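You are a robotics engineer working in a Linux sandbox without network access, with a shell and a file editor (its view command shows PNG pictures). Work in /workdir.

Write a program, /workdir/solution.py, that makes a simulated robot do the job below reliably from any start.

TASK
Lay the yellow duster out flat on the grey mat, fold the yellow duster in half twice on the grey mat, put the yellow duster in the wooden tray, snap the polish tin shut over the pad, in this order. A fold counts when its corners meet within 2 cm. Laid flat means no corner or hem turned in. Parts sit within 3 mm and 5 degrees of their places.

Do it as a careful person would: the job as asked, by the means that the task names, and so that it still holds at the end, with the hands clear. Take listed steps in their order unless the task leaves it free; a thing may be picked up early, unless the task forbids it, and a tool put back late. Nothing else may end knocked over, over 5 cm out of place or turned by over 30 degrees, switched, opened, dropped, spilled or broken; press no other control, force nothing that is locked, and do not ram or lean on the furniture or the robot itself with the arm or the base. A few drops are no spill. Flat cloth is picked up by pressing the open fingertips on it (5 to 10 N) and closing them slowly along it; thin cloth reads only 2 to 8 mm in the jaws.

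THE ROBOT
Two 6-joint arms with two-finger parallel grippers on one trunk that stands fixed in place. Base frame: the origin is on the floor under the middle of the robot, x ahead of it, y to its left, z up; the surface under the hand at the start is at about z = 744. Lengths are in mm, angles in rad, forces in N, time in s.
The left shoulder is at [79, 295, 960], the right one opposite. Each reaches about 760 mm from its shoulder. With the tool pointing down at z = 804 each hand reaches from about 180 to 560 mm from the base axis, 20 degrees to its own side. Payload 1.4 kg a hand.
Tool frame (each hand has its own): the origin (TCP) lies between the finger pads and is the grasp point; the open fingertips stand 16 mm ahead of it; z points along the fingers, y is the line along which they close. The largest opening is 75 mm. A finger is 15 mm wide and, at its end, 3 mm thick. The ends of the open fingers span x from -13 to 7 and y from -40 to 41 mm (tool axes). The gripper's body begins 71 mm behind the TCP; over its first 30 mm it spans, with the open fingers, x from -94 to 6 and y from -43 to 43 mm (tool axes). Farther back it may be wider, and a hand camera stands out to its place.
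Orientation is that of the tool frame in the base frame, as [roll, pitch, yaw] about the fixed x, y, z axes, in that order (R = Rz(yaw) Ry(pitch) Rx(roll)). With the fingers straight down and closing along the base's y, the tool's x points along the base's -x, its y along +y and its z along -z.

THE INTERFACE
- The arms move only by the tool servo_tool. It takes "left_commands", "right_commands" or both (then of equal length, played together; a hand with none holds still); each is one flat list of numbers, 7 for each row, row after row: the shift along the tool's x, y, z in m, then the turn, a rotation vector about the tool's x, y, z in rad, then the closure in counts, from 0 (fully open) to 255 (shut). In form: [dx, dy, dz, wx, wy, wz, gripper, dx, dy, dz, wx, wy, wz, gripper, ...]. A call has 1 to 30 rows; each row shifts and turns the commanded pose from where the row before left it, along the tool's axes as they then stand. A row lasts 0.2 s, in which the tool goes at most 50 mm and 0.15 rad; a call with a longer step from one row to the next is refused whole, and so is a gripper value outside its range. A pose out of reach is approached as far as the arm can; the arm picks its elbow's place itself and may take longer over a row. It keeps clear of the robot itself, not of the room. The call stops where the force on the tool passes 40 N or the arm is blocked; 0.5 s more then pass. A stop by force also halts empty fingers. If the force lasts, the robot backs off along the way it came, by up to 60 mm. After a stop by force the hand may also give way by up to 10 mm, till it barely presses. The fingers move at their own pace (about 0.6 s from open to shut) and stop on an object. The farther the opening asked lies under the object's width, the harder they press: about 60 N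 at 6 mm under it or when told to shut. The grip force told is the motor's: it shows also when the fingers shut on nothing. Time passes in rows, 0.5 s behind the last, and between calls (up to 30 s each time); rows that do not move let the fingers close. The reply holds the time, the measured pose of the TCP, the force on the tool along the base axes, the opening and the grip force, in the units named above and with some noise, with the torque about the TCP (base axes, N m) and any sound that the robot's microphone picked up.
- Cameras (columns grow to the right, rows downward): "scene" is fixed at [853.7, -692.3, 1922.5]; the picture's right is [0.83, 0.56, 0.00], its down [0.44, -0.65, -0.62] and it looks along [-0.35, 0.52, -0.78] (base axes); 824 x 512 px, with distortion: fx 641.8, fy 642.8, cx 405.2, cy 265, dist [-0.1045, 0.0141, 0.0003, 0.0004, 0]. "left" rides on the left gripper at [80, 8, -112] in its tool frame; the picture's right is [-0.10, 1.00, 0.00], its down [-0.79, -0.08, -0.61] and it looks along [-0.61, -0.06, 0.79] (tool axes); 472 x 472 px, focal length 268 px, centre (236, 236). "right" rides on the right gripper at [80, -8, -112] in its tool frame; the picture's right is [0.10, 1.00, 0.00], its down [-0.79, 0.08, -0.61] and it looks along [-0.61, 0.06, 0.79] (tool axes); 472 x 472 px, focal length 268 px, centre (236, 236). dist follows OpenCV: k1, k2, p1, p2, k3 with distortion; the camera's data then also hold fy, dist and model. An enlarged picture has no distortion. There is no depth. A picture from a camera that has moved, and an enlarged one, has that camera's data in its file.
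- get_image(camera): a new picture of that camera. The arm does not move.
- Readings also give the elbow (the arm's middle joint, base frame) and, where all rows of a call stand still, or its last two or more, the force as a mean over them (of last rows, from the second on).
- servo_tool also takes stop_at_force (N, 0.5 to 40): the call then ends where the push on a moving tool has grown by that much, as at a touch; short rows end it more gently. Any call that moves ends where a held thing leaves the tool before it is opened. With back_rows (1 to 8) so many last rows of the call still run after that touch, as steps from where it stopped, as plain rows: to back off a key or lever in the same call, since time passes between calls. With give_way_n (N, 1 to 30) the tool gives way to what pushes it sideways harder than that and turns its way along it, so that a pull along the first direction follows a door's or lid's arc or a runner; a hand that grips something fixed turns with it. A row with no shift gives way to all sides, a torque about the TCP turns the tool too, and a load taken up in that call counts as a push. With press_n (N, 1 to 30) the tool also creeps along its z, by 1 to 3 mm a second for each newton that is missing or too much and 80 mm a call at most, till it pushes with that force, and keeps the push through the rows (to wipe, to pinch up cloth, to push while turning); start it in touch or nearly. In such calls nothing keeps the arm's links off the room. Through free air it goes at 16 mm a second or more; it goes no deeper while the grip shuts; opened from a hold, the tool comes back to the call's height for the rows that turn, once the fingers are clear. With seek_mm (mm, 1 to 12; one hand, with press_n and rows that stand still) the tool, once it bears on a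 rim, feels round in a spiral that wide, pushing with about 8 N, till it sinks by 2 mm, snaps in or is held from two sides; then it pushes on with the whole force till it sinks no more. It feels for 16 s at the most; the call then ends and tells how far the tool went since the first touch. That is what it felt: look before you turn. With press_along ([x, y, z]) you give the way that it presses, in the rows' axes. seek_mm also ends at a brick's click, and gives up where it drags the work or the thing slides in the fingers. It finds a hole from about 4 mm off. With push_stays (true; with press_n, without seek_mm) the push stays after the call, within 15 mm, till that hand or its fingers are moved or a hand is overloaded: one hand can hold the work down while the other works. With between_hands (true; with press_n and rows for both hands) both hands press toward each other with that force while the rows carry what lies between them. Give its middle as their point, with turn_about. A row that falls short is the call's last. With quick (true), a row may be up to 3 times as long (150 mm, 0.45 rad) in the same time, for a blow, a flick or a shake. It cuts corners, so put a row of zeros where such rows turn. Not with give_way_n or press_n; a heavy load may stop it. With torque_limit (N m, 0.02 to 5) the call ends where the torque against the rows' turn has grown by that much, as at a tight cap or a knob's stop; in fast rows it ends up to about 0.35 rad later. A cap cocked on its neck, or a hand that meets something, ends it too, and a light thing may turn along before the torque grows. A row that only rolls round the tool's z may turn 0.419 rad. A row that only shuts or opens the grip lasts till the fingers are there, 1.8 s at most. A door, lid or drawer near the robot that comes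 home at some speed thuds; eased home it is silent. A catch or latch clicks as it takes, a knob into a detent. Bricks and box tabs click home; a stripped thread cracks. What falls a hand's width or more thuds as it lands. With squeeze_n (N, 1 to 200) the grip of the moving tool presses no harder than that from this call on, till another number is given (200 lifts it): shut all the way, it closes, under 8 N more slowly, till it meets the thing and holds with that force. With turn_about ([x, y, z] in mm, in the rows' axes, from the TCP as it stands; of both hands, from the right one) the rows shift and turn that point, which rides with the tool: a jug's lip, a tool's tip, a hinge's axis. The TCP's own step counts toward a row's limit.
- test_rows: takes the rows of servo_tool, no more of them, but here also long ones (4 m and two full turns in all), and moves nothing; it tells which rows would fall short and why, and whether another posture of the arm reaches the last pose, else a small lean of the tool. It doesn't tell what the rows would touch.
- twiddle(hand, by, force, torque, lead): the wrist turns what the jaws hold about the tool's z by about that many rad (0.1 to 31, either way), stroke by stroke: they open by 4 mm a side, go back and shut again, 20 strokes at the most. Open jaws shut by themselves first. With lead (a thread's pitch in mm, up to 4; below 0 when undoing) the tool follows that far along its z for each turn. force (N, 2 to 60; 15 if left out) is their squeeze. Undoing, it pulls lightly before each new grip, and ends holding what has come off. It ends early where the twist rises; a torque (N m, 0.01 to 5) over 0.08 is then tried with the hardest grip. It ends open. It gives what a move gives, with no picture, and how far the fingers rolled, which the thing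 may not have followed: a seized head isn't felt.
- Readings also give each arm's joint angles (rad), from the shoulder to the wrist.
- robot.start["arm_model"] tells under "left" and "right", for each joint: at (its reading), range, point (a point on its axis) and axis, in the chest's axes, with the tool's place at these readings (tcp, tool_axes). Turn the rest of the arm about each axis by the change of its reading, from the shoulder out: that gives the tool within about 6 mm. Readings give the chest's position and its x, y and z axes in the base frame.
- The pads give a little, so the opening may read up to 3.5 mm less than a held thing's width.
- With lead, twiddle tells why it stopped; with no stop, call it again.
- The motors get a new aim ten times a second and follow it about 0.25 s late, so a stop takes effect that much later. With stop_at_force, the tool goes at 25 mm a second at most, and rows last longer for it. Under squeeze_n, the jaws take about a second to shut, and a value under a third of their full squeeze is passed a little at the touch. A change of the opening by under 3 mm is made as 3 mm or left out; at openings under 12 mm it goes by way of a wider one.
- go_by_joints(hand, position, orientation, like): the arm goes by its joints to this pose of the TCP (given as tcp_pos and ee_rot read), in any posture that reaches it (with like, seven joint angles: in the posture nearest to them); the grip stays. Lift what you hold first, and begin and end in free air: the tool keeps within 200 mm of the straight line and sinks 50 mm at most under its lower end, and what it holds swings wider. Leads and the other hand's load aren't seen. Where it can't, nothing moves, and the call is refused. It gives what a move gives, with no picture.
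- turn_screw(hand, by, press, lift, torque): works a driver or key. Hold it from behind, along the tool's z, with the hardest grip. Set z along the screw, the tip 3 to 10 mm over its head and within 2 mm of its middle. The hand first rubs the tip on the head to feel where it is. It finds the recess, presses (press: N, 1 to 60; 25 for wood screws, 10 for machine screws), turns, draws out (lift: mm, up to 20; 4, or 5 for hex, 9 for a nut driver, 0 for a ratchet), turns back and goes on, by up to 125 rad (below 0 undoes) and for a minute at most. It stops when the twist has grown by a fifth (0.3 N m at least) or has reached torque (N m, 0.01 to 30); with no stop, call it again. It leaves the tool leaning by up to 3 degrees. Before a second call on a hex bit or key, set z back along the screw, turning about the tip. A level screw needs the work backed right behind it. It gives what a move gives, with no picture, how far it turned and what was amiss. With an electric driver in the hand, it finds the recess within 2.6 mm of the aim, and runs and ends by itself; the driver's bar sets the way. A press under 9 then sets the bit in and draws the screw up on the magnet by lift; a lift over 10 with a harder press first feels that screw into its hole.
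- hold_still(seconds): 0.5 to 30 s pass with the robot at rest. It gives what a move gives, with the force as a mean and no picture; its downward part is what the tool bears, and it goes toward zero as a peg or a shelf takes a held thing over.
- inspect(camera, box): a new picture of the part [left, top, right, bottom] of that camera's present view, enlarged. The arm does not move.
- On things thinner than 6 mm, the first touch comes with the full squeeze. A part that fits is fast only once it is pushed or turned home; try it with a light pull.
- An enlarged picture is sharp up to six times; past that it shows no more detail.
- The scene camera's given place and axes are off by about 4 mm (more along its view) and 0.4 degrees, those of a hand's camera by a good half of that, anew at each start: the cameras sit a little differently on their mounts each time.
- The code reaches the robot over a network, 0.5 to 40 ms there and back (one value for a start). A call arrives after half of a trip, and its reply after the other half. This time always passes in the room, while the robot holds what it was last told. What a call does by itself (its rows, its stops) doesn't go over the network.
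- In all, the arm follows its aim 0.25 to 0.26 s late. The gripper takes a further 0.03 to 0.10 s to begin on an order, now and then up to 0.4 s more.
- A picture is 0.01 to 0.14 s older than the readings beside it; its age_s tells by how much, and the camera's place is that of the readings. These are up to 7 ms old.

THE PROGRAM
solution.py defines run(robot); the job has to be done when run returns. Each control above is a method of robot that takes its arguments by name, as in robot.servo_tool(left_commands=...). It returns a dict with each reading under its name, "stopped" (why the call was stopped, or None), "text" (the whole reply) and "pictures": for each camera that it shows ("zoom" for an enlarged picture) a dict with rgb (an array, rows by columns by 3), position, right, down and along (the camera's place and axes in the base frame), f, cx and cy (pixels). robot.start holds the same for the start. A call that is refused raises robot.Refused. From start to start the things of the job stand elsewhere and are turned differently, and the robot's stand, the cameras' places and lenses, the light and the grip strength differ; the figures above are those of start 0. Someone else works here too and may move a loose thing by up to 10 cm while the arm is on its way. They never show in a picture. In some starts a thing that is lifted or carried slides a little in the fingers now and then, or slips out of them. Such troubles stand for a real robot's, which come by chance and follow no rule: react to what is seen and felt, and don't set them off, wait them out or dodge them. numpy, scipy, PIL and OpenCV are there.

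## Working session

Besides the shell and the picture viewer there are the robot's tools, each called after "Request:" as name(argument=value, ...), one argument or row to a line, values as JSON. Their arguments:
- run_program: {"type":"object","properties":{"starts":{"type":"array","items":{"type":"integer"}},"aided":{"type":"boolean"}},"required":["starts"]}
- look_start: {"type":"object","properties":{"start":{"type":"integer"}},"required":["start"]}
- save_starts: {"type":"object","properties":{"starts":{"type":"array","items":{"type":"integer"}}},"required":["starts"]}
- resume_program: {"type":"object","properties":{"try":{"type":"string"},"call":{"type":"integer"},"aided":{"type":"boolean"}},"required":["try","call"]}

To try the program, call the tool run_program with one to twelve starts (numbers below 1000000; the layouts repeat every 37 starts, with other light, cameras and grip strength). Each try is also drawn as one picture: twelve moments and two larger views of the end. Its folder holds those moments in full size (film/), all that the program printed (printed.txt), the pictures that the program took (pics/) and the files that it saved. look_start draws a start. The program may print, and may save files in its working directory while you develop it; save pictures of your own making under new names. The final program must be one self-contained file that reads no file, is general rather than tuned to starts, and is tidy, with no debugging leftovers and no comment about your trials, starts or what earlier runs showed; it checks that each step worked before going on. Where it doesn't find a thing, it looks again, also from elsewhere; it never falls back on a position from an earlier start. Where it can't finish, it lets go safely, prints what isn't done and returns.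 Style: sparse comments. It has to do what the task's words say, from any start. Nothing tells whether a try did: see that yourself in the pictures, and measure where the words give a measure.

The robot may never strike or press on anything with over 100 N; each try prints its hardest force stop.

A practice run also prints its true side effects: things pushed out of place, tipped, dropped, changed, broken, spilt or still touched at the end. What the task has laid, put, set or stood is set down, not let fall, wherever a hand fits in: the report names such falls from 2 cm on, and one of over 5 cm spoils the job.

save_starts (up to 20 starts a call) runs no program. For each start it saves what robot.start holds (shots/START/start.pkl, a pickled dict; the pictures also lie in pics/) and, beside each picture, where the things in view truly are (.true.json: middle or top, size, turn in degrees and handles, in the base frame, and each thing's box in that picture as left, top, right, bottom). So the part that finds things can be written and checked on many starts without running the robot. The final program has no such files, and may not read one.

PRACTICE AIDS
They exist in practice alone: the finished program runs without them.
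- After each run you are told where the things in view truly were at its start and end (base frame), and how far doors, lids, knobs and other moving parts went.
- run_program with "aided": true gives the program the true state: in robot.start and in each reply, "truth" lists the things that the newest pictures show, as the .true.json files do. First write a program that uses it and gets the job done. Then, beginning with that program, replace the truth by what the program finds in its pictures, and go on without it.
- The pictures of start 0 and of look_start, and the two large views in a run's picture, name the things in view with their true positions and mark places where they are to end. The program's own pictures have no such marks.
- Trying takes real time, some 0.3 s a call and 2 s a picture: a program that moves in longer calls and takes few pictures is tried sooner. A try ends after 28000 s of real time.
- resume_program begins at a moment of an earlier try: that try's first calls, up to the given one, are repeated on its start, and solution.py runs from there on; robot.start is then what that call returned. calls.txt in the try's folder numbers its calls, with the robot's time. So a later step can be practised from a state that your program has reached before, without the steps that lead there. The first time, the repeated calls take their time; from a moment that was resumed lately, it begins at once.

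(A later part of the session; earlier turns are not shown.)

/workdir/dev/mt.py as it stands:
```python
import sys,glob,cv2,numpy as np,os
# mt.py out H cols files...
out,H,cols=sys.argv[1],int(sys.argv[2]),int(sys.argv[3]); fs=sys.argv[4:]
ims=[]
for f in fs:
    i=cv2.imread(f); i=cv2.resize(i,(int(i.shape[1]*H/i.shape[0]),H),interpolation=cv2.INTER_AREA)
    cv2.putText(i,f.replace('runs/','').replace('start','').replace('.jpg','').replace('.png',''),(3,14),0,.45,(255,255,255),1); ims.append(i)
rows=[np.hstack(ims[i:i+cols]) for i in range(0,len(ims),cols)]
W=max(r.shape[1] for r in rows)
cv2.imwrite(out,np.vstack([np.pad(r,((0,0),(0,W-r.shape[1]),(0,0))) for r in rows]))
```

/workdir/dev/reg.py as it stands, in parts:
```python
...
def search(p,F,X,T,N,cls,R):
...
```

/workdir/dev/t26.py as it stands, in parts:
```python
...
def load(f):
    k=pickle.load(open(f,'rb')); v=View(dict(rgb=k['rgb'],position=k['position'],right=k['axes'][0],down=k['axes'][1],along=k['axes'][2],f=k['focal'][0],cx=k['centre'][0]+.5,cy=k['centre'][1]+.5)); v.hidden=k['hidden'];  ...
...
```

```bash
cd /workdir; cat src/70_tin.py src/80_run.py; cat dev/debug.py; cat dev/x10.py dev/f2.sh dev/pf.sh dev/tl.sh
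```

```text
# ---------------------------------------------------------------- the polish tin

class Round:
    """An upright round thing; its colour shows on its top and as far as the skirt reaches down from it."""

    def __init__(self, name, radius, height, colour, skirt=0):
        self.name, self.radius, self.height, self.colour, self.skirt = name, radius, height, colour, skirt

    def match(self, view, guess, top, reach, cell, band):
        """The place within reach of the guess where the thing's outline shows best, and how well (at most 1)."""
        eye = view.position
        shrink = (eye[2] - top) / (eye[2] - top + self.skirt)
        foot = (eye[:2] - guess) * (1 - shrink)
        small = Grid(Frame((0, 0), 0), cell * np.ceil((self.radius + norm(foot) + band) / cell), cell)
        beyond = np.min([np.linalg.norm(small.points - share * foot, axis=2) - self.radius * (1 + share * (shrink - 1))
                         for share in np.linspace(0, 1, 7)], axis=0)
        kernel = (np.clip(-beyond / cell, -0.5, 0.5) * (abs(beyond) < band)).astype(np.float32)
        kernel /= 2 * np.where(kernel > 0, kernel[kernel > 0].sum(), -kernel[kernel < 0].sum())
        grid = Grid(Frame(guess, 0), reach + small.ticks[-1], cell)
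        signs = np.where(view.hidden & ~self.colour(view), 0, 2.0 * self.colour(view) - 1)
        score = cv2.matchTemplate(np.nan_to_num(view.sample(signs, grid.level(top))), kernel, cv2.TM_CCORR)
        _, best, _, cells = cv2.minMaxLoc(score)
        return grid.place(np.add(cells, len(kernel) // 2)), best

    def locate(self, view, guess, foot=TABLE_Z, reach=120):
        """The thing's centre, and how well it shows there."""
        top = foot + self.height
        centre, _ = self.match(view, guess, top, reach, 2, 14)
        centre, _ = self.match(view, centre, top, 10, 1, 8)
        note('  locate', self.name, *self.match(view, centre, top, 4, 0.25, 5))
        return self.match(view, centre, top, 4, 0.25, 5)


POLISH_LEVEL, SHUT_LEVEL = 26, 35
PAD = Round('pad', 18.3, 17, View.cream, 4)
PAD_IN_TIN = Round('pad', 18.3, POLISH_LEVEL + 17, View.cream, 4)
HELD_PAD = Round('pad', 17.5, 17, lambda view: view.cream(-0.35), 15)
LID = Round('lid', 27.8, 13, View.crimson, 13)
TIN = Round('tin', 24.6, 46, View.inside_tin)


class Tin:
    """Putting the pad into the tin and the lid on it, with the left hand."""

    def __init__(self, bench):
        self.bench, self.rig = bench, bench.rig
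        self.sag, self.taken_from = 0.0, None

    def find(self, *things):
        """Where these things stand."""
        bench, rig = self.bench, self.rig
        best = {thing: (None, 0.28) for thing in things}
        for spot, height in (((-170, 410), 420), ((-90, 480), 380), ((-150, 250), 380), ((60, 450), 440), ((0, 100), 440)):
            rig.go({LEFT: bench.overlook(LEFT, bench.mat.world(spot), height)}, rest=1)
            view = rig.look(LEFT)
            keep(self, 'over', view)
            for thing in things:
                best[thing] = max(best[thing], thing.locate(view, bench.mat.world(spot), reach=260), key=lambda found: found[1])
            if all(score > 0.55 for _, score in best.values()):
                break
        for thing, (place, _) in best.items():
            if place is None:
                raise Setback(f'the {thing.name} is not in sight')
        return [place for place, _ in best.values()]

    def orientation(self, place, goal):
        """A hold that suits both places and leaves the fingers the most room beside the first."""
        rig = self.rig
        view = rig.look(LEFT)
        taken = ~(view.green() | view.grey())

        def crowding(azimuth):
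            spots = [at(place + toward(azimuth) * ahead + across(toward(azimuth)) * side, TABLE_Z + 15)
                     for ahead in (-12, 0, 12) for side in (-60, -50, -42, 42, 50, 60)]
            return np.nanmean(np.r_[view.sample(taken, np.array([spots]))[0], 0])

        costs = {azimuth: 4 * crowding(azimuth) + 0.4 * abs(azimuth - bearing(LEFT, place))
                 for azimuth in np.arange(-1.9, 1.9, 0.1)}
        options = itertools.product(costs, np.arange(-0.4, 0.75, 0.1), (0, 10))
        for azimuth, tilt, leeway in sorted(options, key=lambda o: costs[o[0]] + 4 * abs(o[1]) + o[2]):
            R = tool(azimuth, tilt)
            if all(rig.fits(LEFT, tip, R, leeway=leeway) for point in (place, goal)
                   for tip in (at(point, TABLE_Z), at(point, TABLE_Z + 85), self.beside(point, TABLE_Z + 108, R))):
                note('orientation', azimuth, tilt, leeway)
                return R
        raise Setback('the tin or its parts are out of reach')

    def beside(self, place, z, R):
        """Where the fingertips, and what they hold, do not hide the place from the hand's camera."""
        return at(place + unit(-R[:2, 0]) * max(45 + 100 * R[2, 0], 0), z)

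    def close_look(self, thing, place, R, foot=TABLE_Z):
        """Hovers beside the thing until it is seen to stay where it is."""
        rig = self.rig
        for _ in range(4):
            over = self.beside(place, max(foot + thing.height + 62, TABLE_Z + 85), R)
            if not rig.fits(LEFT, over, R, 0, 14):
                break
            rig.go({LEFT: (over, R, None)}, rest=1)
            view = rig.look(LEFT)
            keep(self, thing.name, view)
            before, (place, score) = place, thing.locate(view, place, foot)
            if score < 0.45:
                break
            if norm(place - before) < 15:
                return place, view
        raise Setback(f'the {thing.name} is not where it was')

    def pick(self, thing, place, R, opening, rise, squeeze):
        """Takes a thing from the table; tells where its foot's middle lies from the fingertips."""
        rig = self.rig
        rig.move({LEFT: (None, None, closure(opening))})
        place, _ = self.close_look(thing, place, R)
        rig.go({LEFT: [(at(place, TABLE_Z + 60), R, None), (at(place, TABLE_Z + 26), R, None)]}, step=30)
        rig.settle({LEFT: (at(place, TABLE_Z + 8), R, None)}, 1)
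        table = self.bench.touch(LEFT)
        note('touch', thing.name, rig.tip(LEFT), rig.force(LEFT), place)
        if table > TABLE_Z + 11:
            raise Setback(f'the fingers do not get round the {thing.name}')
        rig.settle({LEFT: (at(place, table + rise), R, None)}, 1)
        rig.move({LEFT: (None, None, SHUT)}, rows=2, squeeze_n=squeeze)
        self.sag, self.taken_from = table - TABLE_Z, rig.pose(LEFT)
        self.confirm(thing)
        note('held', thing.name, rig.gap(LEFT), at(place, table) - rig.tip(LEFT))
        return at(place, table) - rig.tip(LEFT)

    def confirm(self, thing):
        if not -14 < self.rig.gap(LEFT) - 2 * thing.radius < 6:
            raise Setback(f'the {thing.name} is not in the fingers')

    def in_hand(self, thing, offset, view):
        """How far the held thing is seen from the offset at which it was taken, in the tool's axes."""
        tip, R = self.rig.pose(LEFT)
        centre, score = thing.locate(view, (tip + offset)[:2], (tip + offset)[2], 24)
        return at(centre - (tip + offset)[:2], 0) @ R * (score > 0.25)

    def bring_over(self, thing, offset, tin, R, level):
        """Brings the held thing's foot over the tin, to this level."""
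        for height in (TIN.height + 18, level):
            self.rig.settle({LEFT: (at(tin, TABLE_Z + self.sag + height) - offset, R, None)}, 0.7)
        self.confirm(thing)

    def release(self, gap):
        rig = self.rig
        rig.move({LEFT: (None, None, closure(gap))}, rows=2)
        rig.go({LEFT: (rig.tip(LEFT) + 50 * UP, None, None)}, step=22)
        self.taken_from = None

    def put_pad(self):
        """Lets the pad go in the tin's mouth, which is too narrow for the fingers to open in."""
        rig = self.rig
        pad, tin = self.find(PAD, TIN)
        R = self.orientation(pad, tin)
        if norm(pad - tin) > 30:
            offset = self.pick(PAD, pad, R, 58, 8, 10)
            rig.go({LEFT: (at(rig.tip(LEFT), TABLE_Z + 85), R, None)}, step=30)
            tin, view = self.close_look(TIN, tin, R)
            self.confirm(PAD)
            offset += at(R @ (self.in_hand(HELD_PAD, offset, view) / 2 - [1.3, 0, 0]), 0)
            self.bring_over(PAD, offset, tin, R, TIN.height + 2.5 + offset[2])
            note('PAD down', rig.tip(LEFT), rig.force(LEFT), lidstate(R, 'round pad'))
            under, score = TIN.locate(rig.look(LEFT), tin, reach=20)
            if score < 0.25 or norm(under - tin) > 9:
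                raise Setback('the tin is not under the pad')
            self.release(50)
        tin, view = self.close_look(TIN, tin, R)
        pad, score = PAD_IN_TIN.locate(view, tin, reach=30)
        note('PAD in', lidstate(R, 'round pad'), score)
        if score < 0.5 or norm(pad - tin) > 10:
            raise Setback('the pad does not lie in the tin')

    def put_lid(self):
        rig = self.rig
        lid, tin = self.find(LID, PAD_IN_TIN)
        R = self.orientation(lid, tin)
        offset = self.pick(LID, lid, R, FULL_GAP, 2, 200)
        seen = self.in_hand(LID, offset, rig.look(LEFT))
        rig.go({LEFT: (at(rig.tip(LEFT), TABLE_Z + 85), R, None)}, step=30)
        tin, view = self.close_look(TIN, tin, R)
        self.confirm(LID)
        note('in hand', seen, self.in_hand(LID, offset, view))
        if norm(self.in_hand(LID, offset, view) - seen) > 3.5:
            raise Setback('the lid has slid in the fingers')
        offset += at(R @ [0.6, seen[1] / 2, 0], 0)
        self.bring_over(LID, offset, tin, R, TIN.height + 5)
        note('LID over', rig.tip(LEFT), lidstate(R))
        for force in (6, 13, 20):
            self.bench.press(LEFT, rows=7, force=force)
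            level = rig.tip(LEFT)[2] + offset[2] - self.sag - TABLE_Z
            note('LID', force, 'level', float(level), rig.force(LEFT), lidstate(R))
            if level < SHUT_LEVEL + 3:
                break
        if not SHUT_LEVEL - 8 < level < SHUT_LEVEL + 6:
            raise Setback('the lid does not go onto the tin')
        self.release(FULL_GAP)
        self.press_home(tin, R)

    def press_home(self, tin, R):
        """Presses on the lid's middle; its height tells whether it is home."""
        rig = self.rig
        lid, _ = self.close_look(LID, tin, R, TABLE_Z + SHUT_LEVEL)
        top = TABLE_Z + self.sag + SHUT_LEVEL + LID.height
        rig.go({LEFT: (at(lid, top + 40), R, closure(24))}, step=30)
        rig.settle({LEFT: (at(lid, top + 12), R, None)}, 1)
        self.bench.touch(LEFT)
        self.bench.press(LEFT, rows=8, force=30)
        proud = rig.tip(LEFT)[2] - top
        note('LID pressed', float(proud), rig.force(LEFT), lidstate(R))
        rig.go({LEFT: (at(lid, top + 70), R, None)}, step=25)
        if not -11 < proud < -0.5:
            raise Setback('the lid does not sit on the tin')

    def give_back(self):
        """Sets down whatever is still held where it was taken from."""
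        rig = self.rig
        if self.taken_from and rig.gap(LEFT) > 15:
            tip, R = self.taken_from
            high = max(rig.tip(LEFT)[2], TABLE_Z + 85 * (norm((tip - rig.tip(LEFT))[:2]) > 10))
            rig.go({LEFT: [(at(rig.tip(LEFT), high), None, None), (at(tip, high), R, None), (tip + 14 * UP, R, None)]}, step=30)
            self.bench.touch(LEFT, 5)
            self.release(min(rig.gap(LEFT) + 24, FULL_GAP))
        self.taken_from = None
        rig.move({LEFT: (at(rig.tip(LEFT), max(rig.tip(LEFT)[2], 860)), None, None)})
        self.bench.park([LEFT])


# ---------------------------------------------------------------- the job

def tried(times, step, recover):
    """Runs a step until it works."""
    for left in reversed(range(times)):
        try:
            return step()
        except Setback as setback:
            note('SETBACK', setback)
            recover()
            if not left:
                raise


def do_duster(bench):
    duster = Duster(bench)

    def whole():
        duster.stow(duster.fold_twice(duster.fold_once(duster.spread(ROUNDS))))

    tried(TIMES, whole, duster.hands.give_back)


def do_tin(bench):
    tin = Tin(bench)
    bench.park([RIGHT])
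    tried(4, tin.put_pad, tin.give_back)
    tried(4, tin.put_lid, tin.give_back)
    bench.park()
# ---- dev hooks
import time as _t, pickle as _p
np.set_printoptions(linewidth=220,suppress=True,precision=1)
_LOG=open('log.txt','w'); _S={'n':0,'truth':None,'img':0,'t0':_t.time(),'time':0}
def note(*a): print(*[round(x,2) if isinstance(x,float) else x for x in a],file=_LOG,flush=True)
LIMIT=[700,2400]
class Watchdog(BaseException): pass
class Spy:
    def __init__(s,r): s.r=r; s.start=r.start; s.Refused=r.Refused; _S['truth']=r.start.get('truth')
    def __getattr__(s,name):
        f=getattr(s.r,name)
        def call(**k):
            if _S['n']>LIMIT[0] or _t.time()-_S['t0']>LIMIT[1]: raise Watchdog()
            t=_t.time(); r=f(**k); _S['n']+=1
            if r.get('truth'): _S['truth']=r['truth']
            if 'time_s' in r:
                _S['time']=r['time_s']
                extra=[l for l in r['text'].split('\n') if l and not l.startswith(('left_','right_','chest','time_s','left joints','right joints','taken'))]
                hs=[h for h in HANDS if h+'_commands' in k] or [k.get('hand','left')]
                note(f"  #{_S['n']} {name} t={r['time_s']} w={_t.time()-_S['t0']:.0f}",len(k.get(hs[0]+'_commands',[]))//7,{a:b for a,b in k.items() if 'commands' not in a and a!='press_along'} or '',*[f"{h[0]}{np.round(r[h+'_tcp_pos']).astype(int).tolist()} F{np.round(r[h+'_contact_force']).astype(int).tolist()} g{r[h+'_finger_gap']}" for h in hs],*extra)
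            return r
        return call
def true(name):
    return next((x for x in (_S['truth'] or []) if x['name']==name and 'centre' in x),None)
def show(bench,o,marks=(),tag=''):
    g=Grid(Frame(bench.mat.world((0,40)),bench.mat.yaw+np.pi/2),350,1.4); L=g.level(MAT_Z+2)[::-1,:][::1,::-1][:, :]
    L=g.level(MAT_Z+2)[:,::-1]
    def px(p):
        q=(g.frame.local(p)-g.ticks[0])/g.cell; return (int(round(len(g.ticks)-1-q[0])),int(round(q[1])))
    im=np.zeros(L.shape,np.float32); done=np.zeros(L.shape[:2],bool)
    for v in o.views[::-1]:
        c=np.dstack([v.sample(v.rgb[...,i],L) for i in (2,1,0)]); ok=(v.sample(~v.hidden|v.yellow(),L)>.5)&~done
        im[ok]=c[ok]; done|=ok
    im=np.ascontiguousarray(np.clip(np.nan_to_num(im)*1.3,0,255).astype(np.uint8))
    for p,s in zip(o.rim,o.sure): cv2.circle(im,px(p),0,(0,255,0) if s else (0,0,255))
    d=true('yellow duster'); _S['img']+=1; s=f"{_S['img']} #{_S['n']} t={_S['time']:.0f} A={o.area/SIDE**2:.2f}"
    if d:
        for i,c in enumerate(d['own_corners']):
            cv2.circle(im,px(c),3,(255,0,255),-1); cv2.putText(im,f'{i}:{c[2]-744:.0f}',px(c),0,.45,(255,255,255),1)
        note('VIEW',s,'corners',np.array(d['own_corners']).astype(int).tolist(),'open',d['lies_open'],'top',d['top_z']); s+=f" open={d['lies_open']}"
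    else: note('VIEW',s)
    for h in HANDS: cv2.drawMarker(im,px(bench.rig.tip(h)),(255,255,0),cv2.MARKER_CROSS,10,1)
    for m in marks: cv2.drawMarker(im,px(m),(0,0,255),cv2.MARKER_TILTED_CROSS,10,1)
    cv2.putText(im,s+' '+tag,(4,im.shape[0]-8),0,.55,(255,255,255),1)
    cv2.imwrite(f"v{_S['img']:02d}.jpg",im)
    _p.dump(dict(rim=o.rim,sure=o.sure,mask=np.packbits(o.mask),shape=o.mask.shape,mat=(bench.mat.origin,bench.mat.yaw),truth=d),open(f"o{_S['img']:02d}.pkl",'wb'))
def snap(b,name,hand=None):
    rig=b.rig; _S['img']+=1
    if hand: v=rig.look(hand)
    else:
        P=[rig.tip(h)+d for h in HANDS if b.hands.holds(h) for d in (vec(0,0,80),vec(0,0,-100))]+[at(b.bench.mat.world((x,y)),744) for x in (-200,100) for y in (220,-120)]
        v=rig.zoom_on(P)
    cv2.imwrite(f"v{_S['img']:02d}.jpg",cv2.putText(v.rgb[...,::-1].copy(),name,(4,40),0,.7,(255,255,255),1))
    d=true('yellow duster')
    if d: note('SNAP',_S['img'],name,'corners',np.array(d['own_corners']).astype(int).tolist(),'open',d['lies_open'],'top',d['top_z'],*[rig.tip(h) for h in HANDS])
def run(robot):
    import traceback
    try: main(Spy(robot))
    except (Exception,Watchdog): note(traceback.format_exc()); print(traceback.format_exc().strip().split('\n')[-1])
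def dump(views,tip,*a):
    d=true('yellow duster'); C=np.array(d['own_corners']) if d else np.zeros((0,3)); ims=[]
    for v in views:
        im=v.rgb[...,::-1].copy()
        cv2.drawMarker(im,tuple(int(x) for x in v.project(tip)),(0,0,255),cv2.MARKER_TILTED_CROSS,12,1)
        for i,c in enumerate(C): cv2.putText(im,str(i),tuple(int(x) for x in np.clip(v.project(c),-99,9999)),0,.6,(255,0,255),2)
        ims.append(cv2.resize(im,(int(im.shape[1]*472/im.shape[0]),472)))
    _S['img']+=1; cv2.imwrite(f"v{_S['img']:02d}.jpg",np.hstack(ims))
    note('TIP',_S['img'],tip,*a,'corners',C.astype(int).tolist(),'err',C[C[:,2].argmin()]-tip if len(C) else '')
def ready(robot,cls=None):
    b=(cls or Bench)(robot); rig=b.rig; key=str(np.round(rig.scene.position,1).tolist())
    _r.seed(key+str(robot.start.get('time_s',0))+str(_t.time()))
    if key in CALIB and robot.start.get('time_s',0)>1:
        c=CALIB[key]; rig.errors={h:np.array(c[h]) for h in HANDS}; rig.scene_error=np.array(c['scene']); b.usual=dict(rig.errors); rig.mat=b.mat=Frame(*c['mat']); b.work=Frame((0,0),b.mat.yaw)
    else: b.find_mat(); b.calibrate()
    open('calib.txt','w').write(repr({key:dict({h:rig.errors[h].tolist() for h in HANDS},scene=rig.scene_error.tolist(),mat=(b.mat.origin.tolist(),b.mat.yaw),work=(b.work.origin.tolist(),b.work.yaw))}))
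    return b
import random as _r
def variant(name,options):
    v=_r.choice(options); note('VARIANT',name,v); return v
def measure():
    d=true('yellow duster')
    if not d: return ''
    C=np.array(d['own_corners']); D=np.linalg.norm(C[:,None]-C,axis=2)+1e4*np.eye(4)
    return f"TRUE {C.astype(int).tolist()} pairs {np.sort(D,1)[:,0].round()} all {D[D<1e4].max():.0f} top {d['top_z']}"
def keep(t,tag,view):
    _S['img']+=1
    _p.dump(dict(tag=tag,rgb=view.rgb,position=view.position,axes=view.axes,focal=view.focal,centre=view.centre,dist=view.dist,hidden=view.hidden,truth=_S['truth'],pose=t.rig.pose(LEFT),gap=t.rig.gap(LEFT),mat=t.bench.mat.origin),open(f"k{_S['img']:02d}.pkl",'wb'))
    cv2.imwrite(f"k{_S['img']:02d}.jpg",view.rgb[...,::-1])
def fault(s): note('FAULT',s)
def peek(rig,hand,tag,point=None,half=75):
    tip,R=rig.pose(hand); p=tip if point is None else point
    eye=vec(80,8 if hand==LEFT else -8,-112)-TIP; s=1 if hand==LEFT else -1
    ax=np.array([[-.1*s,1,0],[-.79,-.08*s,-.61],[-.61,-.06*s,.79]]); l=ax@((p-tip)@R-eye); c=236+268*l[:2]/l[2]
    c=np.clip(c,half,472-half)
    im=rig.picture(hand,[c[0]-half,c[1]-half,c[0]+half,c[1]+half])['rgb'][...,::-1].copy(); _S['img']+=1
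    cv2.imwrite(f"p{hand[0]}{_S['img']:02d}.jpg",cv2.putText(im,tag,(4,70),0,1.2,(255,255,255),2))
    note('PEEK',_S['img'],hand,tag,tip,rig.gap(hand),rig.force(hand),measure())
def closeup(b,o):
    v=b.rig.zoom_on([at(p,750) for p in o.rim[::5]]); _S['img']+=1
    cv2.imwrite(f"v{_S['img']:02d}.jpg",v.rgb[...,::-1]); note('SNAP',_S['img'],'closeup')

def lidstate(R,name='polish tin lid'):
    l,t=true(name),true('polish tin')
    if not(l and t): return 'none'
    d=np.subtract(l['centre'],t['centre'])
    return f"TRUE off {(d[:2]@R[:2,:2]).round(1).tolist()} z {l['centre'][2]} tilt {l['tilt']} tin {t['centre']} {t['tilt']}"
def zoomed(t,tag,point,radius):
    rig=t.rig; tip,R=rig.pose(LEFT); eye=vec(80,8,-112)-TIP
    ax=np.array([[-.1,1,0],[-.79,-.08,-.61],[-.61,-.06,.79]]); l=ax@((point-tip)@R-eye); c=236+268*l[:2]/l[2]; h=268*radius/l[2]*1.1
    c=np.clip(c,h,472-h); keep(t,'z'+tag,rig.look(LEFT,[c[0]-h,c[1]-h,c[0]+h,c[1]+h]))
ROUNDS,TIMES=8,1
def iron(D, hand, corner, out, back=58, start=14, force=6):
    rig, hands, bench = D.rig, D.hands, D.bench
    pinch = Pinch(corner - back * out, out, start, play=0.2)
    tip, R = hands.pose_for(hand, pinch)
    hands.outer[hand] = np.sign(R[:2, 1] @ out)
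    rig.go({hand: [(tip + h * UP, R, closure(start)) for h in (90, 30, 12)]}, step=30)
    bench.touch(hand, force)
    note('IRON down', rig.tip(hand), rig.force(hand), np.degrees(attitude(hand, tip, R)))
    bench.press(hand, (rig.tip(hand) + hands.outward(hand) * (70 - start) / 2, None, closure(70)), rows=10, force=force)
    note('IRON swept', rig.tip(hand), rig.force(hand))
    peek(rig, hand, 'swept', half=130)
    rig.go({hand: (rig.tip(hand) + 80 * UP, None, None)})
    peek(rig, hand, 'after', at(corner, 750), half=60)
def ironing(D,o):
    b=D.bench; pack=Rectangle(o,b.work); b.park([LEFT]); f=Frame((0,0),pack.yaw)
    for v in variant('iron',['yd','dy']):
        if v=='y': iron(D,RIGHT,pack.corners[2]-14*f.x,-f.y)
        else: iron(D,RIGHT,pack.corners[2],unit(f.x-f.y))
    b.park([RIGHT]); closeup(D,o)
    D.rig.go({LEFT: b.overlook(LEFT, pack.centre, 360)}, rest=1)
    o=D.look(LEFT); note('IRONED',measure())
    return o
def main(robot):
    LIMIT[:]=[1100,1150]
    b=ready(robot)
    try: do_duster(b)
    except Setback as e: note('GAVE UP',e); b.park()
#!/bin/sh
cd /workdir; cat > dev/plan.py <<F
BITE=26; LAND=29; INSET=16; SLOPE=4; LEAN=0.9; STOW=True; PASSES=(12,)
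$1
def main(robot):
    LIMIT[:]=[900,2400]
    b=ready(robot); d=Duster(b)
    o=d.fold_twice(d.look(*HANDS))
    if STOW: d.stow(o)
F
dev/build.sh dev/plan.py
#!/bin/sh
cd /workdir; for r in $@; do grep -E "^(NIP|PEEK|PACK|STRIP|STOWED|SETB)|short|Setback|Error" runs/${r}/log.txt | sed -E 's/pairs \[[^]]*\]//; s/ err .*//; s/strip was \[[^]]*\]//; s/ reach.*TRUE/ TRUE/' | cut -c1-200; done; python3 dev/mt.py view/a.jpg 380 5 $(for r in $@; do (ls runs/${r}/p[lr][0-9]*.jpg; grep ^SNAP runs/${r}/log.txt | awk -v r=$r '{printf "runs/%s/v%02d.jpg\n",r,$2}') | awk -F/ '{n=$3; gsub(/[^0-9]/,"",n); print n, $0}' | sort -n | cut -d' ' -f2; done)
#!/bin/sh
cd /workdir; r=$1; shift; for s in $@; do echo "== $s: $(grep -E "^LID|^in hand|SETBACK|^PAD in|^orient|Error" runs/${r}_start$s/log.txt | sed -E 's/tin \[.*//; s/ \[[^]]*\] TRUE/ /; s/TRUE //; s/orientation/or/' | cut -c1-110 | tr '\n' '|')"; done
```

```bash
cd /workdir; cat dev/seq.py; python3 - <<'E'
import pickle,glob
f=sorted(glob.glob('runs/046_start3/o*.pkl'))[-1]
print(pickle.load(open(f,'rb'))['truth'])
E
for s in 3 4 19 10 29; do echo == $s; grep -E "^(SURVEY|LAY|FETCH|SETBACK)" runs/046_start$s/log.txt | sed -E 's/pairs.*top/top/' | cut -c1-190; done
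```

```text
import sys,re,glob,cv2,numpy as np
# seq.py RUN H COLS starts... : survey views and hangs of each start in a row
run,H,N=sys.argv[1],int(sys.argv[2]),int(sys.argv[3]); rows=[]; W0=H*43//40
for s in sys.argv[4:]:
    d=f'runs/{run}_start{s}'; L=[l for l in open(d+'/log.txt') if not l.startswith('  #')]; ims=[]; last=None; sur=None; span=''
    for i,l in enumerate(L):
        if l.startswith('VIEW'): last=int(l.split()[1])
        if l.startswith('stretch'): span=l.split()[1][:3]
        if l.startswith(('SURVEY','STRIP','PACK','STOWED')):
            im=cv2.resize(cv2.imread(f'{d}/v{last:02d}.jpg')[70:470,60:490],(W0,H),interpolation=cv2.INTER_AREA)
            cv2.putText(im,f'{s} v{last} {l.split()[0]}',(3,14),0,.45,(255,255,255),1); ims.append(im); sur=im
            m=re.search(r'MAT ([-\d.]+) ([-\d.]+) ([-\d.]+)',''.join(L))
        if l.startswith('NIP') and sur is not None:
            import pickle; o=pickle.load(open(glob.glob(d+'/o*.pkl')[0],'rb')); org,yaw=o['mat']
            p=np.array(re.search(r'at \[([^\]]*)\]',l).group(1).split(),float)-org; x,y=p@[np.cos(yaw),np.sin(yaw)],p@[-np.sin(yaw),np.cos(yaw)]
            c=((250-(y-40)/1.4-60)*W0/430,(250-x/1.4-70)*H/400); ok=float(l.split()[3])>1
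            cv2.drawMarker(sur,(int(c[0]),int(c[1])),(255,0,0) if ok else (0,0,255),cv2.MARKER_TILTED_CROSS,8,2)
        if l.startswith('SNAP') and N>0:
            im=cv2.imread(f'{d}/v{int(l.split()[1]):02d}.jpg'); y=(im[...,2].astype(int)-im[...,0]>60)&(im[...,1]>0.68*im[...,2]); cx=int(np.median(np.nonzero(y)[1])) if y.any() else 0
            w=min(im.shape[1],int(im.shape[0]*.7)); x0=int(np.clip(cx-w//2,0,im.shape[1]-w))
            im=cv2.resize(im[:,x0:x0+w],(int(H*.7),H),interpolation=cv2.INTER_AREA); cv2.putText(im,span,(3,H-6),0,.5,(0,255,255),1); ims.append(im)
        if l.startswith(('LAY','FETCH','SETBACK','FAULT')) and sur is not None:
            cv2.putText(sur,' '.join(l.split()[l.startswith('SET'):][:5])[:30],(3,H-6-14*l.startswith(('SET','FAU'))),0,.42,(0,255,255),1)
    n=abs(N)
    if ims: rows+=[np.hstack(ims[i:i+n]) for i in range(0,len(ims),n)]
W=max(r.shape[1] for r in rows)
cv2.imwrite('view/a.jpg',np.vstack([np.pad(r,((0,0),(0,W-r.shape[1]),(0,0))) for r in rows]))
{'name': 'yellow duster', 'centre': [535.0, -109.0, 747.0], 'corners': [[374.0, -280.0, 755.0], [655.0, -287.0, 745.0], [646.0, 68.0, 755.0], [401.0, 68.0, 745.0]], 'top_z': 767.0, 'own_corners': [[401.0, 68.0, 745.0], [374.0, -280.0, 755.0], [608.0, -284.0, 747.0], [591.0, 43.0, 746.0]], 'lies_open': 0.78}
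== 3
SURVEY lengths [174.3 152.9 183.1 170.5] dent 32.89 area 0.22 yaw -30.67 TRUE [[398, -18, 746], [331, -108, 746], [433, -54, 776], [549, -18, 746]] top 802.0
FETCH right False [ 466.3 -138.8]
SURVEY lengths [221.6 264.7 307.9 215.7] dent 97.66 area 0.43 yaw -18.28 TRUE [[399, -32, 751], [324, -125, 767], [434, -225, 769], [584, -47, 755]] top 791.0
LAY pair 2.39 [584.4 -54.5] [ 444.2 -323.5] q 1.0 0.79 links 0.03 0.0 True
SURVEY lengths [348.6 234.8 324.7 292. ] dent 31.9 area 0.71 yaw 6.79 TRUE [[356, -10, 752], [419, -353, 745], [540, -275, 752], [633, 13, 753]] top 776.0
LAY out
SURVEY lengths [355.9 347.2 344.  345.4] dent 18.92 area 1.01 yaw -1.41 TRUE [[287, 59, 746], [288, -298, 745], [641, -300, 745], [639, 41, 758]] top 758.0
LAY pair 3.8 [315.  52.] [ 289.6 -302.1] q 0.51 0.99 links 0.12 0.87 True
SURVEY lengths [345.1 287.8 353.5 313.6] dent 7.96 area 0.88 yaw 9.24 TRUE [[623, 37, 750], [613, -305, 756], [375, -361, 745], [325, -21, 745]] top 763.0
LAY pair 3.95 [337.9 -24.4] [ 379.8 -366.3] q 0.45 0.99 links 0.26 0.93 True
SURVEY lengths [351.2 279.6 352.2 266.6] dent 8.84 area 0.8 yaw 2.63 TRUE [[365, 56, 745], [386, -291, 754], [625, -271, 746], [597, 45, 746]] top 774.0
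LAY pair 4.27 [370.   49.9] [ 383. -301.] q 0.94 0.57 links 0.92 0.23 True
SURVEY lengths [349.8 300.7 353.6 284.6] dent 14.06 area 0.85 yaw -1.99 TRUE [[608, 40, 747], [616, -299, 759], [358, -290, 745], [373, 45, 745]] top 764.0
LAY pair 3.39 [383.2  36.3] [ 361.2 -296. ] q 0.15 0.76 links 0.05 0.71 True
SURVEY lengths [349.9 281.8 350.7 272.9] dent 7.7 area 0.81 yaw -1.05 TRUE [[375, 67, 751], [374, -280, 755], [608, -285, 747], [598, 41, 746]] top 766.0
LAY out
SETBACK the duster does not lie flat
== 4
SURVEY lengths [152.8 228.4 139.8 219.1] dent 64.12 area 0.24 yaw 5.45 TRUE [[408, 0, 745], [347, -96, 750], [481, -39, 785], [552, 23, 745]] top 809.0
FETCH right False [378.7 -98.2]
SURVEY lengths [301.3 327.9 251.6 234.3] dent 39.04 area 0.57 yaw 26.38 TRUE [[366, -71, 745], [323, -322, 752], [575, -216, 745], [520, 46, 751]] top 777.0
LAY pair 2.23 [310.8 -44.9] [ 356.4 -328.2] q 0.17 0.36 links 0.11 0.03 True
SURVEY lengths [347.7 235.2 321.1 152.9] dent 17.5 area 0.53 yaw -6.08 TRUE [[567, -66, 746], [583, -326, 747], [449, -316, 745], [504, 28, 743]] top 775.0
LAY out
SETBACK the way is out of the left arm's reach
SURVEY lengths [347.3 194.8 325.  117.4] dent 24.98 area 0.42 yaw -3.86 TRUE [[555, -67, 746], [578, -321, 748], [469, -328, 745], [533, 17, 745]] top 773.0
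LAY out
SETBACK the duster is out of reach
SURVEY lengths [346.7 195.4 326.  116.2] dent 24.3 area 0.42 yaw -3.74 TRUE [[555, -67, 746], [578, -321, 748], [469, -328, 745], [533, 17, 745]] top 773.0
LAY pair 2.97 [547.1  23.5] [ 474.9 -308.3] q 0.51 0.62 links 0.11 0.51 True
SURVEY lengths [340.9 256.2 358.7 208.5] dent 12.54 area 0.68 yaw -5.68 TRUE [[457, 17, 757], [415, -329, 746], [595, -368, 752], [593, -15, 747]] top 761.0
LAY pair 3.62 [477.1  18.9] [ 425.1 -323.5] q 0.41 0.99 links 0.13 0.79 True
SURVEY lengths [345.4 288.4 354.2 292.8] dent 9.01 area 0.85 yaw 1.2 TRUE [[601, -15, 750], [622, -353, 748], [381, -367, 749], [369, -16, 745]] top 762.0
LAY out
SURVEY lengths [355.2 349.4 347.7 352.7] dent 15.19 area 1.03 yaw -0.26 TRUE [[674, 12, 745], [675, -332, 760], [323, -344, 745], [318, 14, 745]] top 760.0
LAY out
SETBACK the duster does not lie flat
== 19
SURVEY lengths [151.  184.1 165.8 185.4] dent 69.56 area 0.21 yaw -2.0 TRUE [[455, 147, 750], [389, 40, 748], [508, 113, 778], [587, 199, 779]] top 811.0
FETCH right False [412.7  31.2]
SURVEY lengths [270.2 299.5 268.3 271. ] dent 73.43 area 0.57 yaw 29.9 TRUE [[394, 31, 758], [377, -197, 746], [650, -40, 745], [545, 193, 747]] top 785.0
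LAY pair 2.12 [413.9 106.1] [ 399.3 -211.1] q 0.11 0.61 links 0.02 0.04 True
SURVEY lengths [364.2 159.6 354.7 155.2] dent 32.46 area 0.41 yaw 28.09 TRUE [[605, 23, 745], [641, -238, 765], [627, -136, 745], [685, 152, 745]] top 790.0
FETCH right True [ 670.2 -260.4]
SURVEY lengths [229.7 373.2 270.7 194.1] dent 101.21 area 0.47 yaw -38.9 TRUE [[463, -91, 747], [553, -320, 745], [544, -92, 745], [449, 35, 747]] top 798.0
LAY pair 1.66 [372.8   7.8] [ 551.3 -325.3] q 0.18 0.45 links 0.0 0.0 True
SURVEY lengths [413.7 197.4 354.3 175. ] dent 84.84 area 0.48 yaw 20.33 TRUE [[574, 16, 745], [656, -260, 752], [585, -79, 745], [723, 125, 755]] top 795.0
FETCH right True [ 661.2 -269.1]
SETBACK the duster slipped out of the fingers
SURVEY lengths [395.3 185.3 363.9 166.6] dent 73.41 area 0.49 yaw 10.44 TRUE [[574, 17, 745], [658, -259, 757], [585, -79, 745], [725, 124, 756]] top 794.0
LAY pair 1.4 [641.8 112.5] [ 661.5 -267.4] q 0.0 0.77 links 0.0 0.0 True
SURVEY lengths [293.8 405.9  57.5 345.1] dent 32.22 area 0.5 yaw 71.13 TRUE [[732, -13, 752], [663, -260, 760], [471, -77, 745], [692, 194, 741]] top 785.0
LAY pair 2.82 [476.3 -86.8] [ 666.2 -264. ] q 0.98 0.45 links 0.29 0.0 True
SURVEY lengths [343.2 245.8 344.8 277.1] dent 8.04 area 0.75 yaw -1.51 TRUE [[450, -177, 745], [661, -171, 751], [681, 153, 747], [454, 171, 752]] top 779.0
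LAY out
SETBACK the duster does not lie flat
== 10
SURVEY lengths [160.8 251.6 158.3 254. ] dent 43.16 area 0.3 yaw -4.15 TRUE [[289, 23, 745], [215, -69, 748], [345, -32, 761], [451, 49, 750]] top 811.0
FETCH right False [435.3 -90. ]
SURVEY lengths [175.7 367.8 240.  292.8] dent 51.98 area 0.51 yaw -44.62 TRUE [[411, -48, 752], [298, -108, 746], [518, -381, 745], [640, -151, 752]] top 787.0
LAY pair 4.36 [ 298.9 -107.5] [ 518.4 -376.2] q 0.94 0.8 links 0.93 0.79 True
SURVEY lengths [351.9 283.9 350.4 272.1] dent 5.63 area 0.82 yaw -3.6 TRUE [[402, 27, 745], [618, 0, 746], [611, -326, 747], [386, -325, 745]] top 764.0
LAY out
SURVEY lengths [353.7 333.9 352.2 355.5] dent 13.3 area 1.01 yaw 0.86 TRUE [[289, 11, 745], [643, 8, 758], [650, -339, 756], [302, -340, 745]] top 761.0
LAY pair 3.76 [286.9   9.5] [ 299.5 -341.1] q 0.87 0.44 links 0.69 0.05 True
SURVEY lengths [347.9 276.4 347.4 289.6] dent 11.97 area 0.82 yaw 1.86 TRUE [[623, 0, 749], [382, -9, 745], [384, -358, 745], [608, -330, 746]] top 770.0
LAY out
SURVEY lengths [345.5 322.  355.3 354.7] dent 16.36 area 0.99 yaw -2.39 TRUE [[643, -4, 758], [291, 13, 745], [302, -341, 745], [619, -346, 763]] top 763.0
LAY out
SURVEY lengths [352.1 319.6 354.9 354.5] dent 16.31 area 0.99 yaw -4.72 TRUE [[647, -20, 757], [295, 12, 745], [294, -346, 745], [609, -362, 762]] top 762.0
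LAY pair 5.15 [292.9  10.7] [ 296.1 -342.8] q 0.9 0.96 links 0.9 0.96 True
SURVEY lengths [346.8 254.2 361.7 279.5] dent 16.38 area 0.79 yaw 4.11 TRUE [[395, -33, 745], [618, -12, 755], [604, -356, 747], [425, -379, 745]] top 771.0
LAY out
SETBACK the duster does not lie flat
== 29
SURVEY lengths [111.8 183.4 160.2 215.3] dent 57.13 area 0.2 yaw 8.45 TRUE [[338, 49, 747], [275, -32, 756], [410, 2, 800], [467, 106, 745]] top 805.0
LAY pair 1.95 [467.3 111.1] [285.6 -39.6] q 0.48 0.45 links 0.01 0.07 True
SURVEY lengths [442.  220.3 404.5 133.2] dent 132.96 area 0.41 yaw 1.73 TRUE [[500, -167, 751], [598, -359, 760], [558, -132, 745], [601, 62, 755]] top 773.0
LAY pair 2.22 [616.3  71. ] [ 503.1 -164.1] q 0.33 0.65 links 0.0 0.05 True
SURVEY lengths [346.9 294.  353.9 267.6] dent 26.49 area 0.83 yaw 1.26 TRUE [[625, -256, 750], [383, -263, 745], [384, 91, 745], [594, 88, 756]] top 765.0
LAY out
SURVEY lengths [350.5 341.7 351.5 348.7] dent 19.06 area 1.01 yaw 0.64 TRUE [[659, -240, 747], [307, -239, 745], [305, 113, 745], [651, 107, 755]] top 764.0
LAY pair 4.59 [303.8 117.9] [ 305.8 -230.9] q 0.97 1.0 links 0.52 0.45 True
SURVEY lengths [347.6 292.3 357.5 294.7] dent 22.33 area 0.87 yaw -2.14 TRUE [[380, -237, 751], [628, -238, 747], [632, 97, 747], [400, 105, 755]] top 772.0
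LAY pair 3.83 [391.8 113.2] [ 384.3 -227.4] q 0.44 0.75 links 0.42 0.5 True
SURVEY lengths [353.2 289.8 355.8 273.7] dent 24.95 area 0.84 yaw -4.52 TRUE [[620, -244, 746], [388, -220, 745], [407, 127, 744], [619, 85, 755]] top 766.0
LAY out
SURVEY lengths [352.  337.4 351.2 347.4] dent 14.73 area 1.0 yaw -0.05 TRUE [[654, -242, 753], [304, -240, 745], [297, 112, 745], [640, 97, 753]] top 762.0
LAY pair 4.56 [296.2 120.2] [ 301.9 -230.4] q 0.92 1.0 links 0.59 0.42 True
SURVEY lengths [347.1 290.3 355.5 291.2] dent 20.33 area 0.85 yaw 2.25 TRUE [[396, -255, 745], [626, -221, 746], [630, 100, 747], [401, 82, 755]] top 767.0
LAY pair 4.0 [393.8  96.2] [ 400.  -244.9] q 0.37 0.91 links 0.09 0.84 True
SETBACK the duster does not lie flat
```

```bash
cd /workdir; python3 - <<'E'
import re,cv2,numpy as np
ims=[]
for s in (0,3,4,5,10,29,19,16):
    d=f'runs/046_start{s}'; L=[l for l in open(d+'/log.txt') if not l.startswith('  #')]; last=None
    for l in L:
        if l.startswith('VIEW'): last=l
        if l.startswith('SURVEY') and float(re.search(r'area ([\d.]+)',l).group(1))>.95:
            n=int(last.split()[1]); im=cv2.imread(f'{d}/v{n:02d}.jpg')[100:440,90:440].copy(); cv2.putText(im,f'{s} v{n} '+last.split('open')[1][:5],(3,14),0,.5,(255,255,255),1); ims.append(im)
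ims=ims[:12]
while len(ims)%4: ims.append(ims[0]*0)
cv2.imwrite('view/a.jpg',np.vstack([np.hstack(ims[i:i+4]) for i in range(0,len(ims),4)]))
E
```

```text
(no output)
```

View /workdir/view/a.jpg

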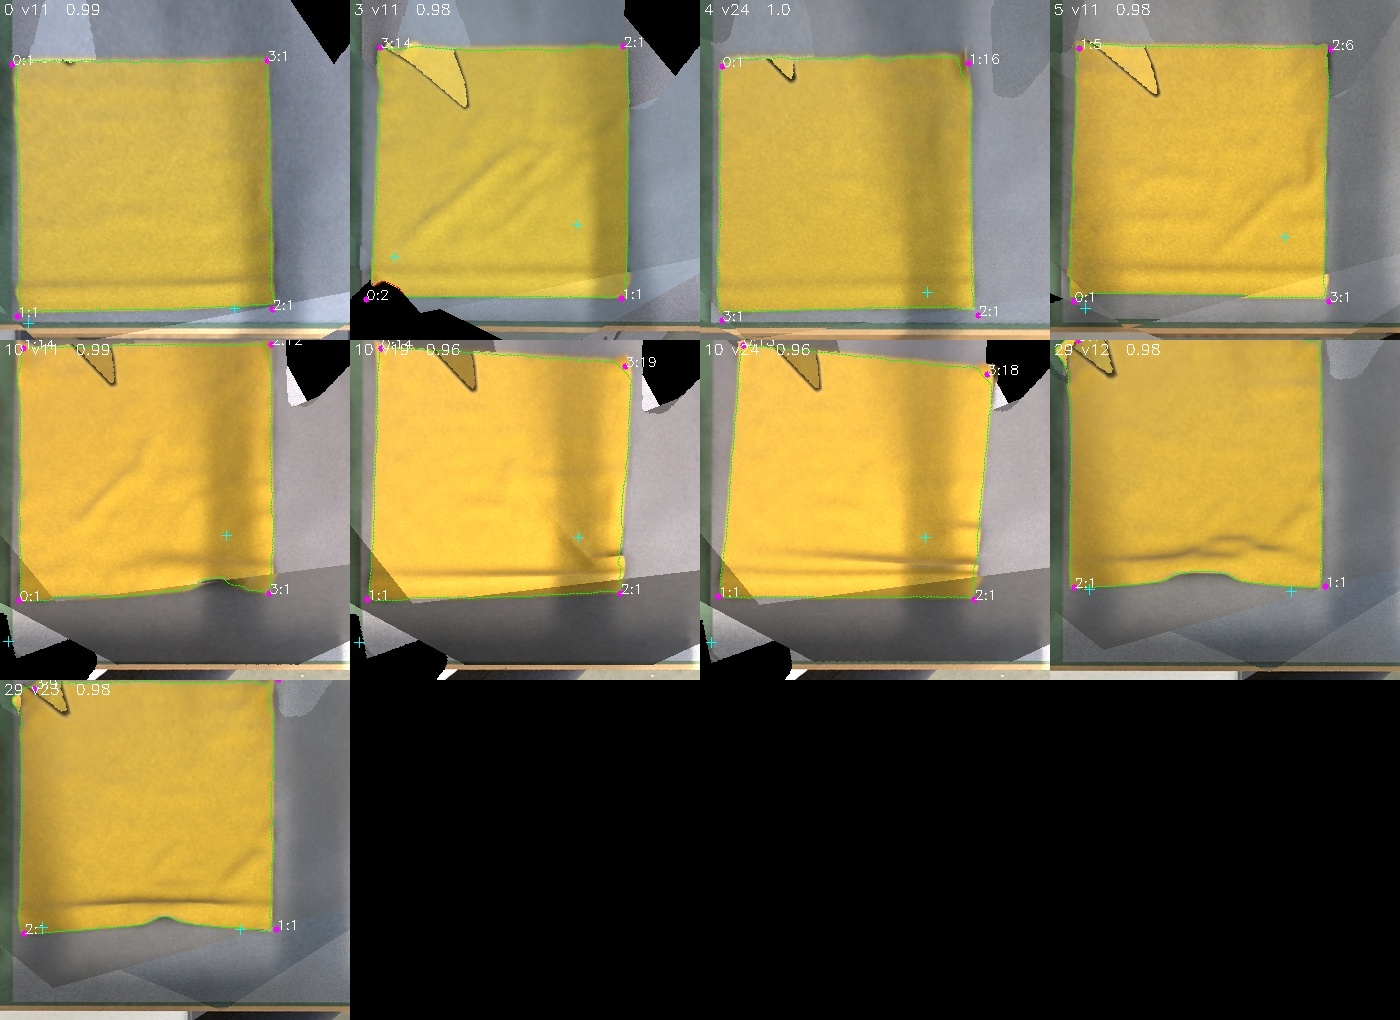

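```bash
cd /workdir; ls -d runs/*_start16 runs/*_start10 | tr '\n' ' '; for s in 16 10; do echo; echo == $s; grep -vE "^  #|^VIEW|^NIP|^SURV|^LAY|^FETCH|^ +(uneven|sighted|gather)|^SNAP|^stretch|^PEEK" runs/045_start$s/log.txt | grep -A24 -m1 "^orientation" | cut -c1-150; done
```

```text
runs/012_start16 runs/014_start16 runs/015_start16 runs/018_start16 runs/043_start10 runs/043_start16 runs/044_start10 runs/045_start10 runs/045_start16 runs/046_start10 runs/046_start16 
== 16
orientation -0.3 -0.0 0
  locate pad [403.7 202.1] 0.96
touch pad [403.  201.6 737.1] [-0.2  1.5 10. ] [403.7 202.1]
held pad 29.2 [ 0.6 -0.  -8.7]
  locate tin [403.9 403.8] 0.92
SETBACK the pad is not in the fingers
  locate pad [438.2 350.8] 0.9
  locate tin [404.9 402.1] 0.9
orientation -0.1 -0.0 0
  locate pad [438.9 354.3] 0.96
touch pad [438.4 353.6 749.2] [-1.1  0.2  8.8] [438.9 354.3]
SETBACK the pad is not in the fingers
  locate pad [437.9 350.1] 0.89
  locate tin [404.9 401.6] 0.9
orientation -0.4 -0.0 0
  locate pad [438.9 355.1] 0.95
touch pad [438.7 355.4 749.3] [ 0.3 -0.2  8.9] [438.9 355.1]
SETBACK the pad is not in the fingers
  locate pad [437.9 350.3] 0.9
  locate tin [404.7 401.6] 0.88
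orientation -0.1 -0.0 0
  locate pad [439.4 354.1] 0.95
touch pad [439.8 354.7 749.3] [2.6 0.5 8.7] [439.4 354.1]
SETBACK the pad is not in the fingers
Traceback (most recent call last):

== 10
orientation -1.9 -0.0 0
  locate pad [233.9  72.3] 0.96
touch pad [236.1  72.1 792.6] [ 0.  -0.4  0.8] [233.9  72.3]
SETBACK the fingers do not get round the pad
  locate pad [233.1  74.1] 0.63
  locate tin [264.1 191.3] 0.82
orientation -1.9 -0.0 0
  locate pad [233.9  72.3] 0.96
touch pad [236.   71.6 792.5] [-0.3 -0.3  0.6] [233.9  72.3]
SETBACK the fingers do not get round the pad
  locate pad [233.1  74.1] 0.57
  locate tin [262.9 191.3] 0.79
orientation -1.9 -0.0 0
  locate pad [233.9  72.1] 0.95
touch pad [234.3  69.2 793.4] [ 0.2 -0.8  2.1] [233.9  72.1]
SETBACK the fingers do not get round the pad
  locate pad [232.9  73.3] 0.68
  locate tin [263.1 190.6] 0.82
orientation -1.9 -0.0 0
  locate pad [234.4  72.6] 0.95
touch pad [234.6  72.8 795.3] [-0.2  0.6  0.1] [234.4  72.6]
SETBACK the fingers do not get round the pad
Traceback (most recent call last):
  File "solution.py", line 1646, in run
    try: main(Spy(robot))
```

```bash
cd /workdir; grep -B7 -A6 -m1 "^touch pad" runs/045_start10/log.txt | cut -c1-260; echo; grep -A12 -m1 "^held pad" runs/045_start16/log.txt | cut -c1-220; ls runs/045_start16/k*.jpg | head -20 | tr '\n' ' '; tail -12 runs/045_start16/printed.txt | cut -c1-300; ls runs/045_start16 | grep -v "^[kvop]"
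```

```text
  #201 servo_tool t=246.2 w=718 14  l[214, 44, 846] F[1, 0, 0] g57.7
  locate pad [233.9  72.3] 0.96
  #203 servo_tool t=247.4 w=720 4  l[231, 86, 809] F[0, 0, 1] g57.7 left hand out of reach, approached as far as the arm can: row 3 (row 3: the arm would meet the robot's body; short by 11.0 mm and 0.0 rad)
  #204 servo_tool t=248.2 w=721 2  l[231, 86, 809] F[0, 1, 1] g57.7 left hand out of reach, approached as far as the arm can: row 1 (row 1: the arm would meet the robot's body; short by 22.0 mm and 0.0 rad)
  #205 servo_tool t=248.9 w=721 2  l[231, 86, 809] F[0, 0, 0] g57.7 left hand out of reach, approached as far as the arm can: row 1 (row 1: the arm would meet the robot's body; short by 22.0 mm and 0.0 rad)
  #206 servo_tool t=249.7 w=721 2  l[231, 86, 809] F[-1, 0, 1] g57.7 left hand out of reach, approached as far as the arm can: row 1 (row 1: the arm would meet the robot's body; short by 21.0 mm and 0.0 rad)
  #207 servo_tool t=250.4 w=722 5 {'press_n': 8} l[231, 86, 809] F[0, 0, 1] g57.7 left hand out of reach, approached as far as the arm can: row 1 (row 1: the arm would meet the robot's body; short by 0.0 mm and 0.0 rad)
touch pad [236.1  72.1 792.6] [ 0.  -0.4  0.8] [233.9  72.3]
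SETBACK the fingers do not get round the pad
  #208 servo_tool t=251.4 w=723 2  l[232, 88, 872] F[0, -1, -1] g57.7
  #209 servo_tool t=255.3 w=725 17  l[330, 327, 1057] F[1, 1, 1] g73.6
  #210 servo_tool t=256.9 w=725 5  l[257, 191, 1010] F[1, 0, 0] g73.6
  locate pad [233.1  74.1] 0.63
  locate tin [264.1 191.3] 0.82

held pad 29.2 [ 0.6 -0.  -8.7]
  #365 servo_tool t=436.4 w=1051 3  l[405, 198, 844] F[1, 0, 0] g30.0
  #366 servo_tool t=439.3 w=1054 6  l[451, 388, 867] F[0, 0, 1] g0.0 stopped in row 6 (left hand): the held thing left the tool; the commanded pose is now the measured one
  #367 servo_tool t=440.2 w=1055 2  l[453, 389, 868] F[-2, 0, 1] g0.0
  locate tin [403.9 403.8] 0.92
SETBACK the pad is not in the fingers
  #369 servo_tool t=441.0 w=1056 1  l[452, 389, 877] F[-1, 1, 0] g0.0
  #370 servo_tool t=442.8 w=1057 6  l[332, 331, 1063] F[1, 0, 0] g74.7
  #371 servo_tool t=443.9 w=1057 3  l[378, 283, 1023] F[0, 0, 0] g74.7
  locate pad [438.2 350.8] 0.9
  locate tin [404.9 402.1] 0.9
orientation -0.1 -0.0 0
  #374 servo_tool t=445.6 w=1060 1  l[378, 283, 1023] F[0, 0, 0] g59.6
runs/045_start16/k32.jpg runs/045_start16/k33.jpg runs/045_start16/k34.jpg runs/045_start16/k35.jpg runs/045_start16/k36.jpg runs/045_start16/k37.jpg runs/045_start16/k38.jpg runs/045_start16/k39.jpg runs/045_start16/k40.jpg <run_path>.Setback: the pad is not in the fingers
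calib.txt
calls.txt
film
film.png
log.txt
solution.py
```

```bash
cd /workdir; python3 dev/mt.py view/a.jpg 400 3 runs/045_start16/k35.jpg runs/045_start16/k36.jpg runs/045_start16/k38.jpg; python3 - <<'E'
import pickle
for t in pickle.load(open('/workdir/runs/045_start16/k36.pkl','rb'))['truth']:
    if 'centre' in t: print(t['name'],t['centre'],t.get('tilt'))
E
grep -A8 -m1 "touch pad \[438" runs/045_start16/log.txt | cut -c1-150
```

```text
yellow duster [595.0, -138.0, 755.0] None
polish tin [411.0, 404.0, 763.0] 0
round pad [446.0, 354.0, 748.0] 0
polish tin lid [410.0, 313.0, 746.0] 0
wooden tray [610.0, 270.0, 755.0] 0
chest cover board [445.0, -565.0, 757.0] 0
left chest side [595.0, -505.0, 813.0] 0
chest partition [595.0, -565.0, 796.0] 0
touch pad [438.4 353.6 749.2] [-1.1  0.2  8.8] [438.9 354.3]
  #382 servo_tool t=453.4 w=1067 1  l[444, 354, 768] F[1, 1, 0] g59.6
  #383 servo_tool t=454.2 w=1067 1  l[446, 354, 775] F[1, 0, 0] g59.6
  #384 servo_tool t=454.9 w=1068 1  l[444, 354, 775] F[1, 1, 0] g59.6
  #385 servo_tool t=459.3 w=1071 2 {'squeeze_n': 10} l[444, 355, 776] F[-1, 0, 0] g0.0
SETBACK the pad is not in the fingers
  #386 servo_tool t=460.4 w=1072 3  l[444, 355, 875] F[1, 0, -1] g0.0
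  #387 servo_tool t=462.3 w=1074 7  l[327, 330, 1062] F[0, 0, 0] g74.7
  #388 servo_tool t=463.5 w=1075 3  l[379, 283, 1024] F[-1, 0, 0] g74.7
```

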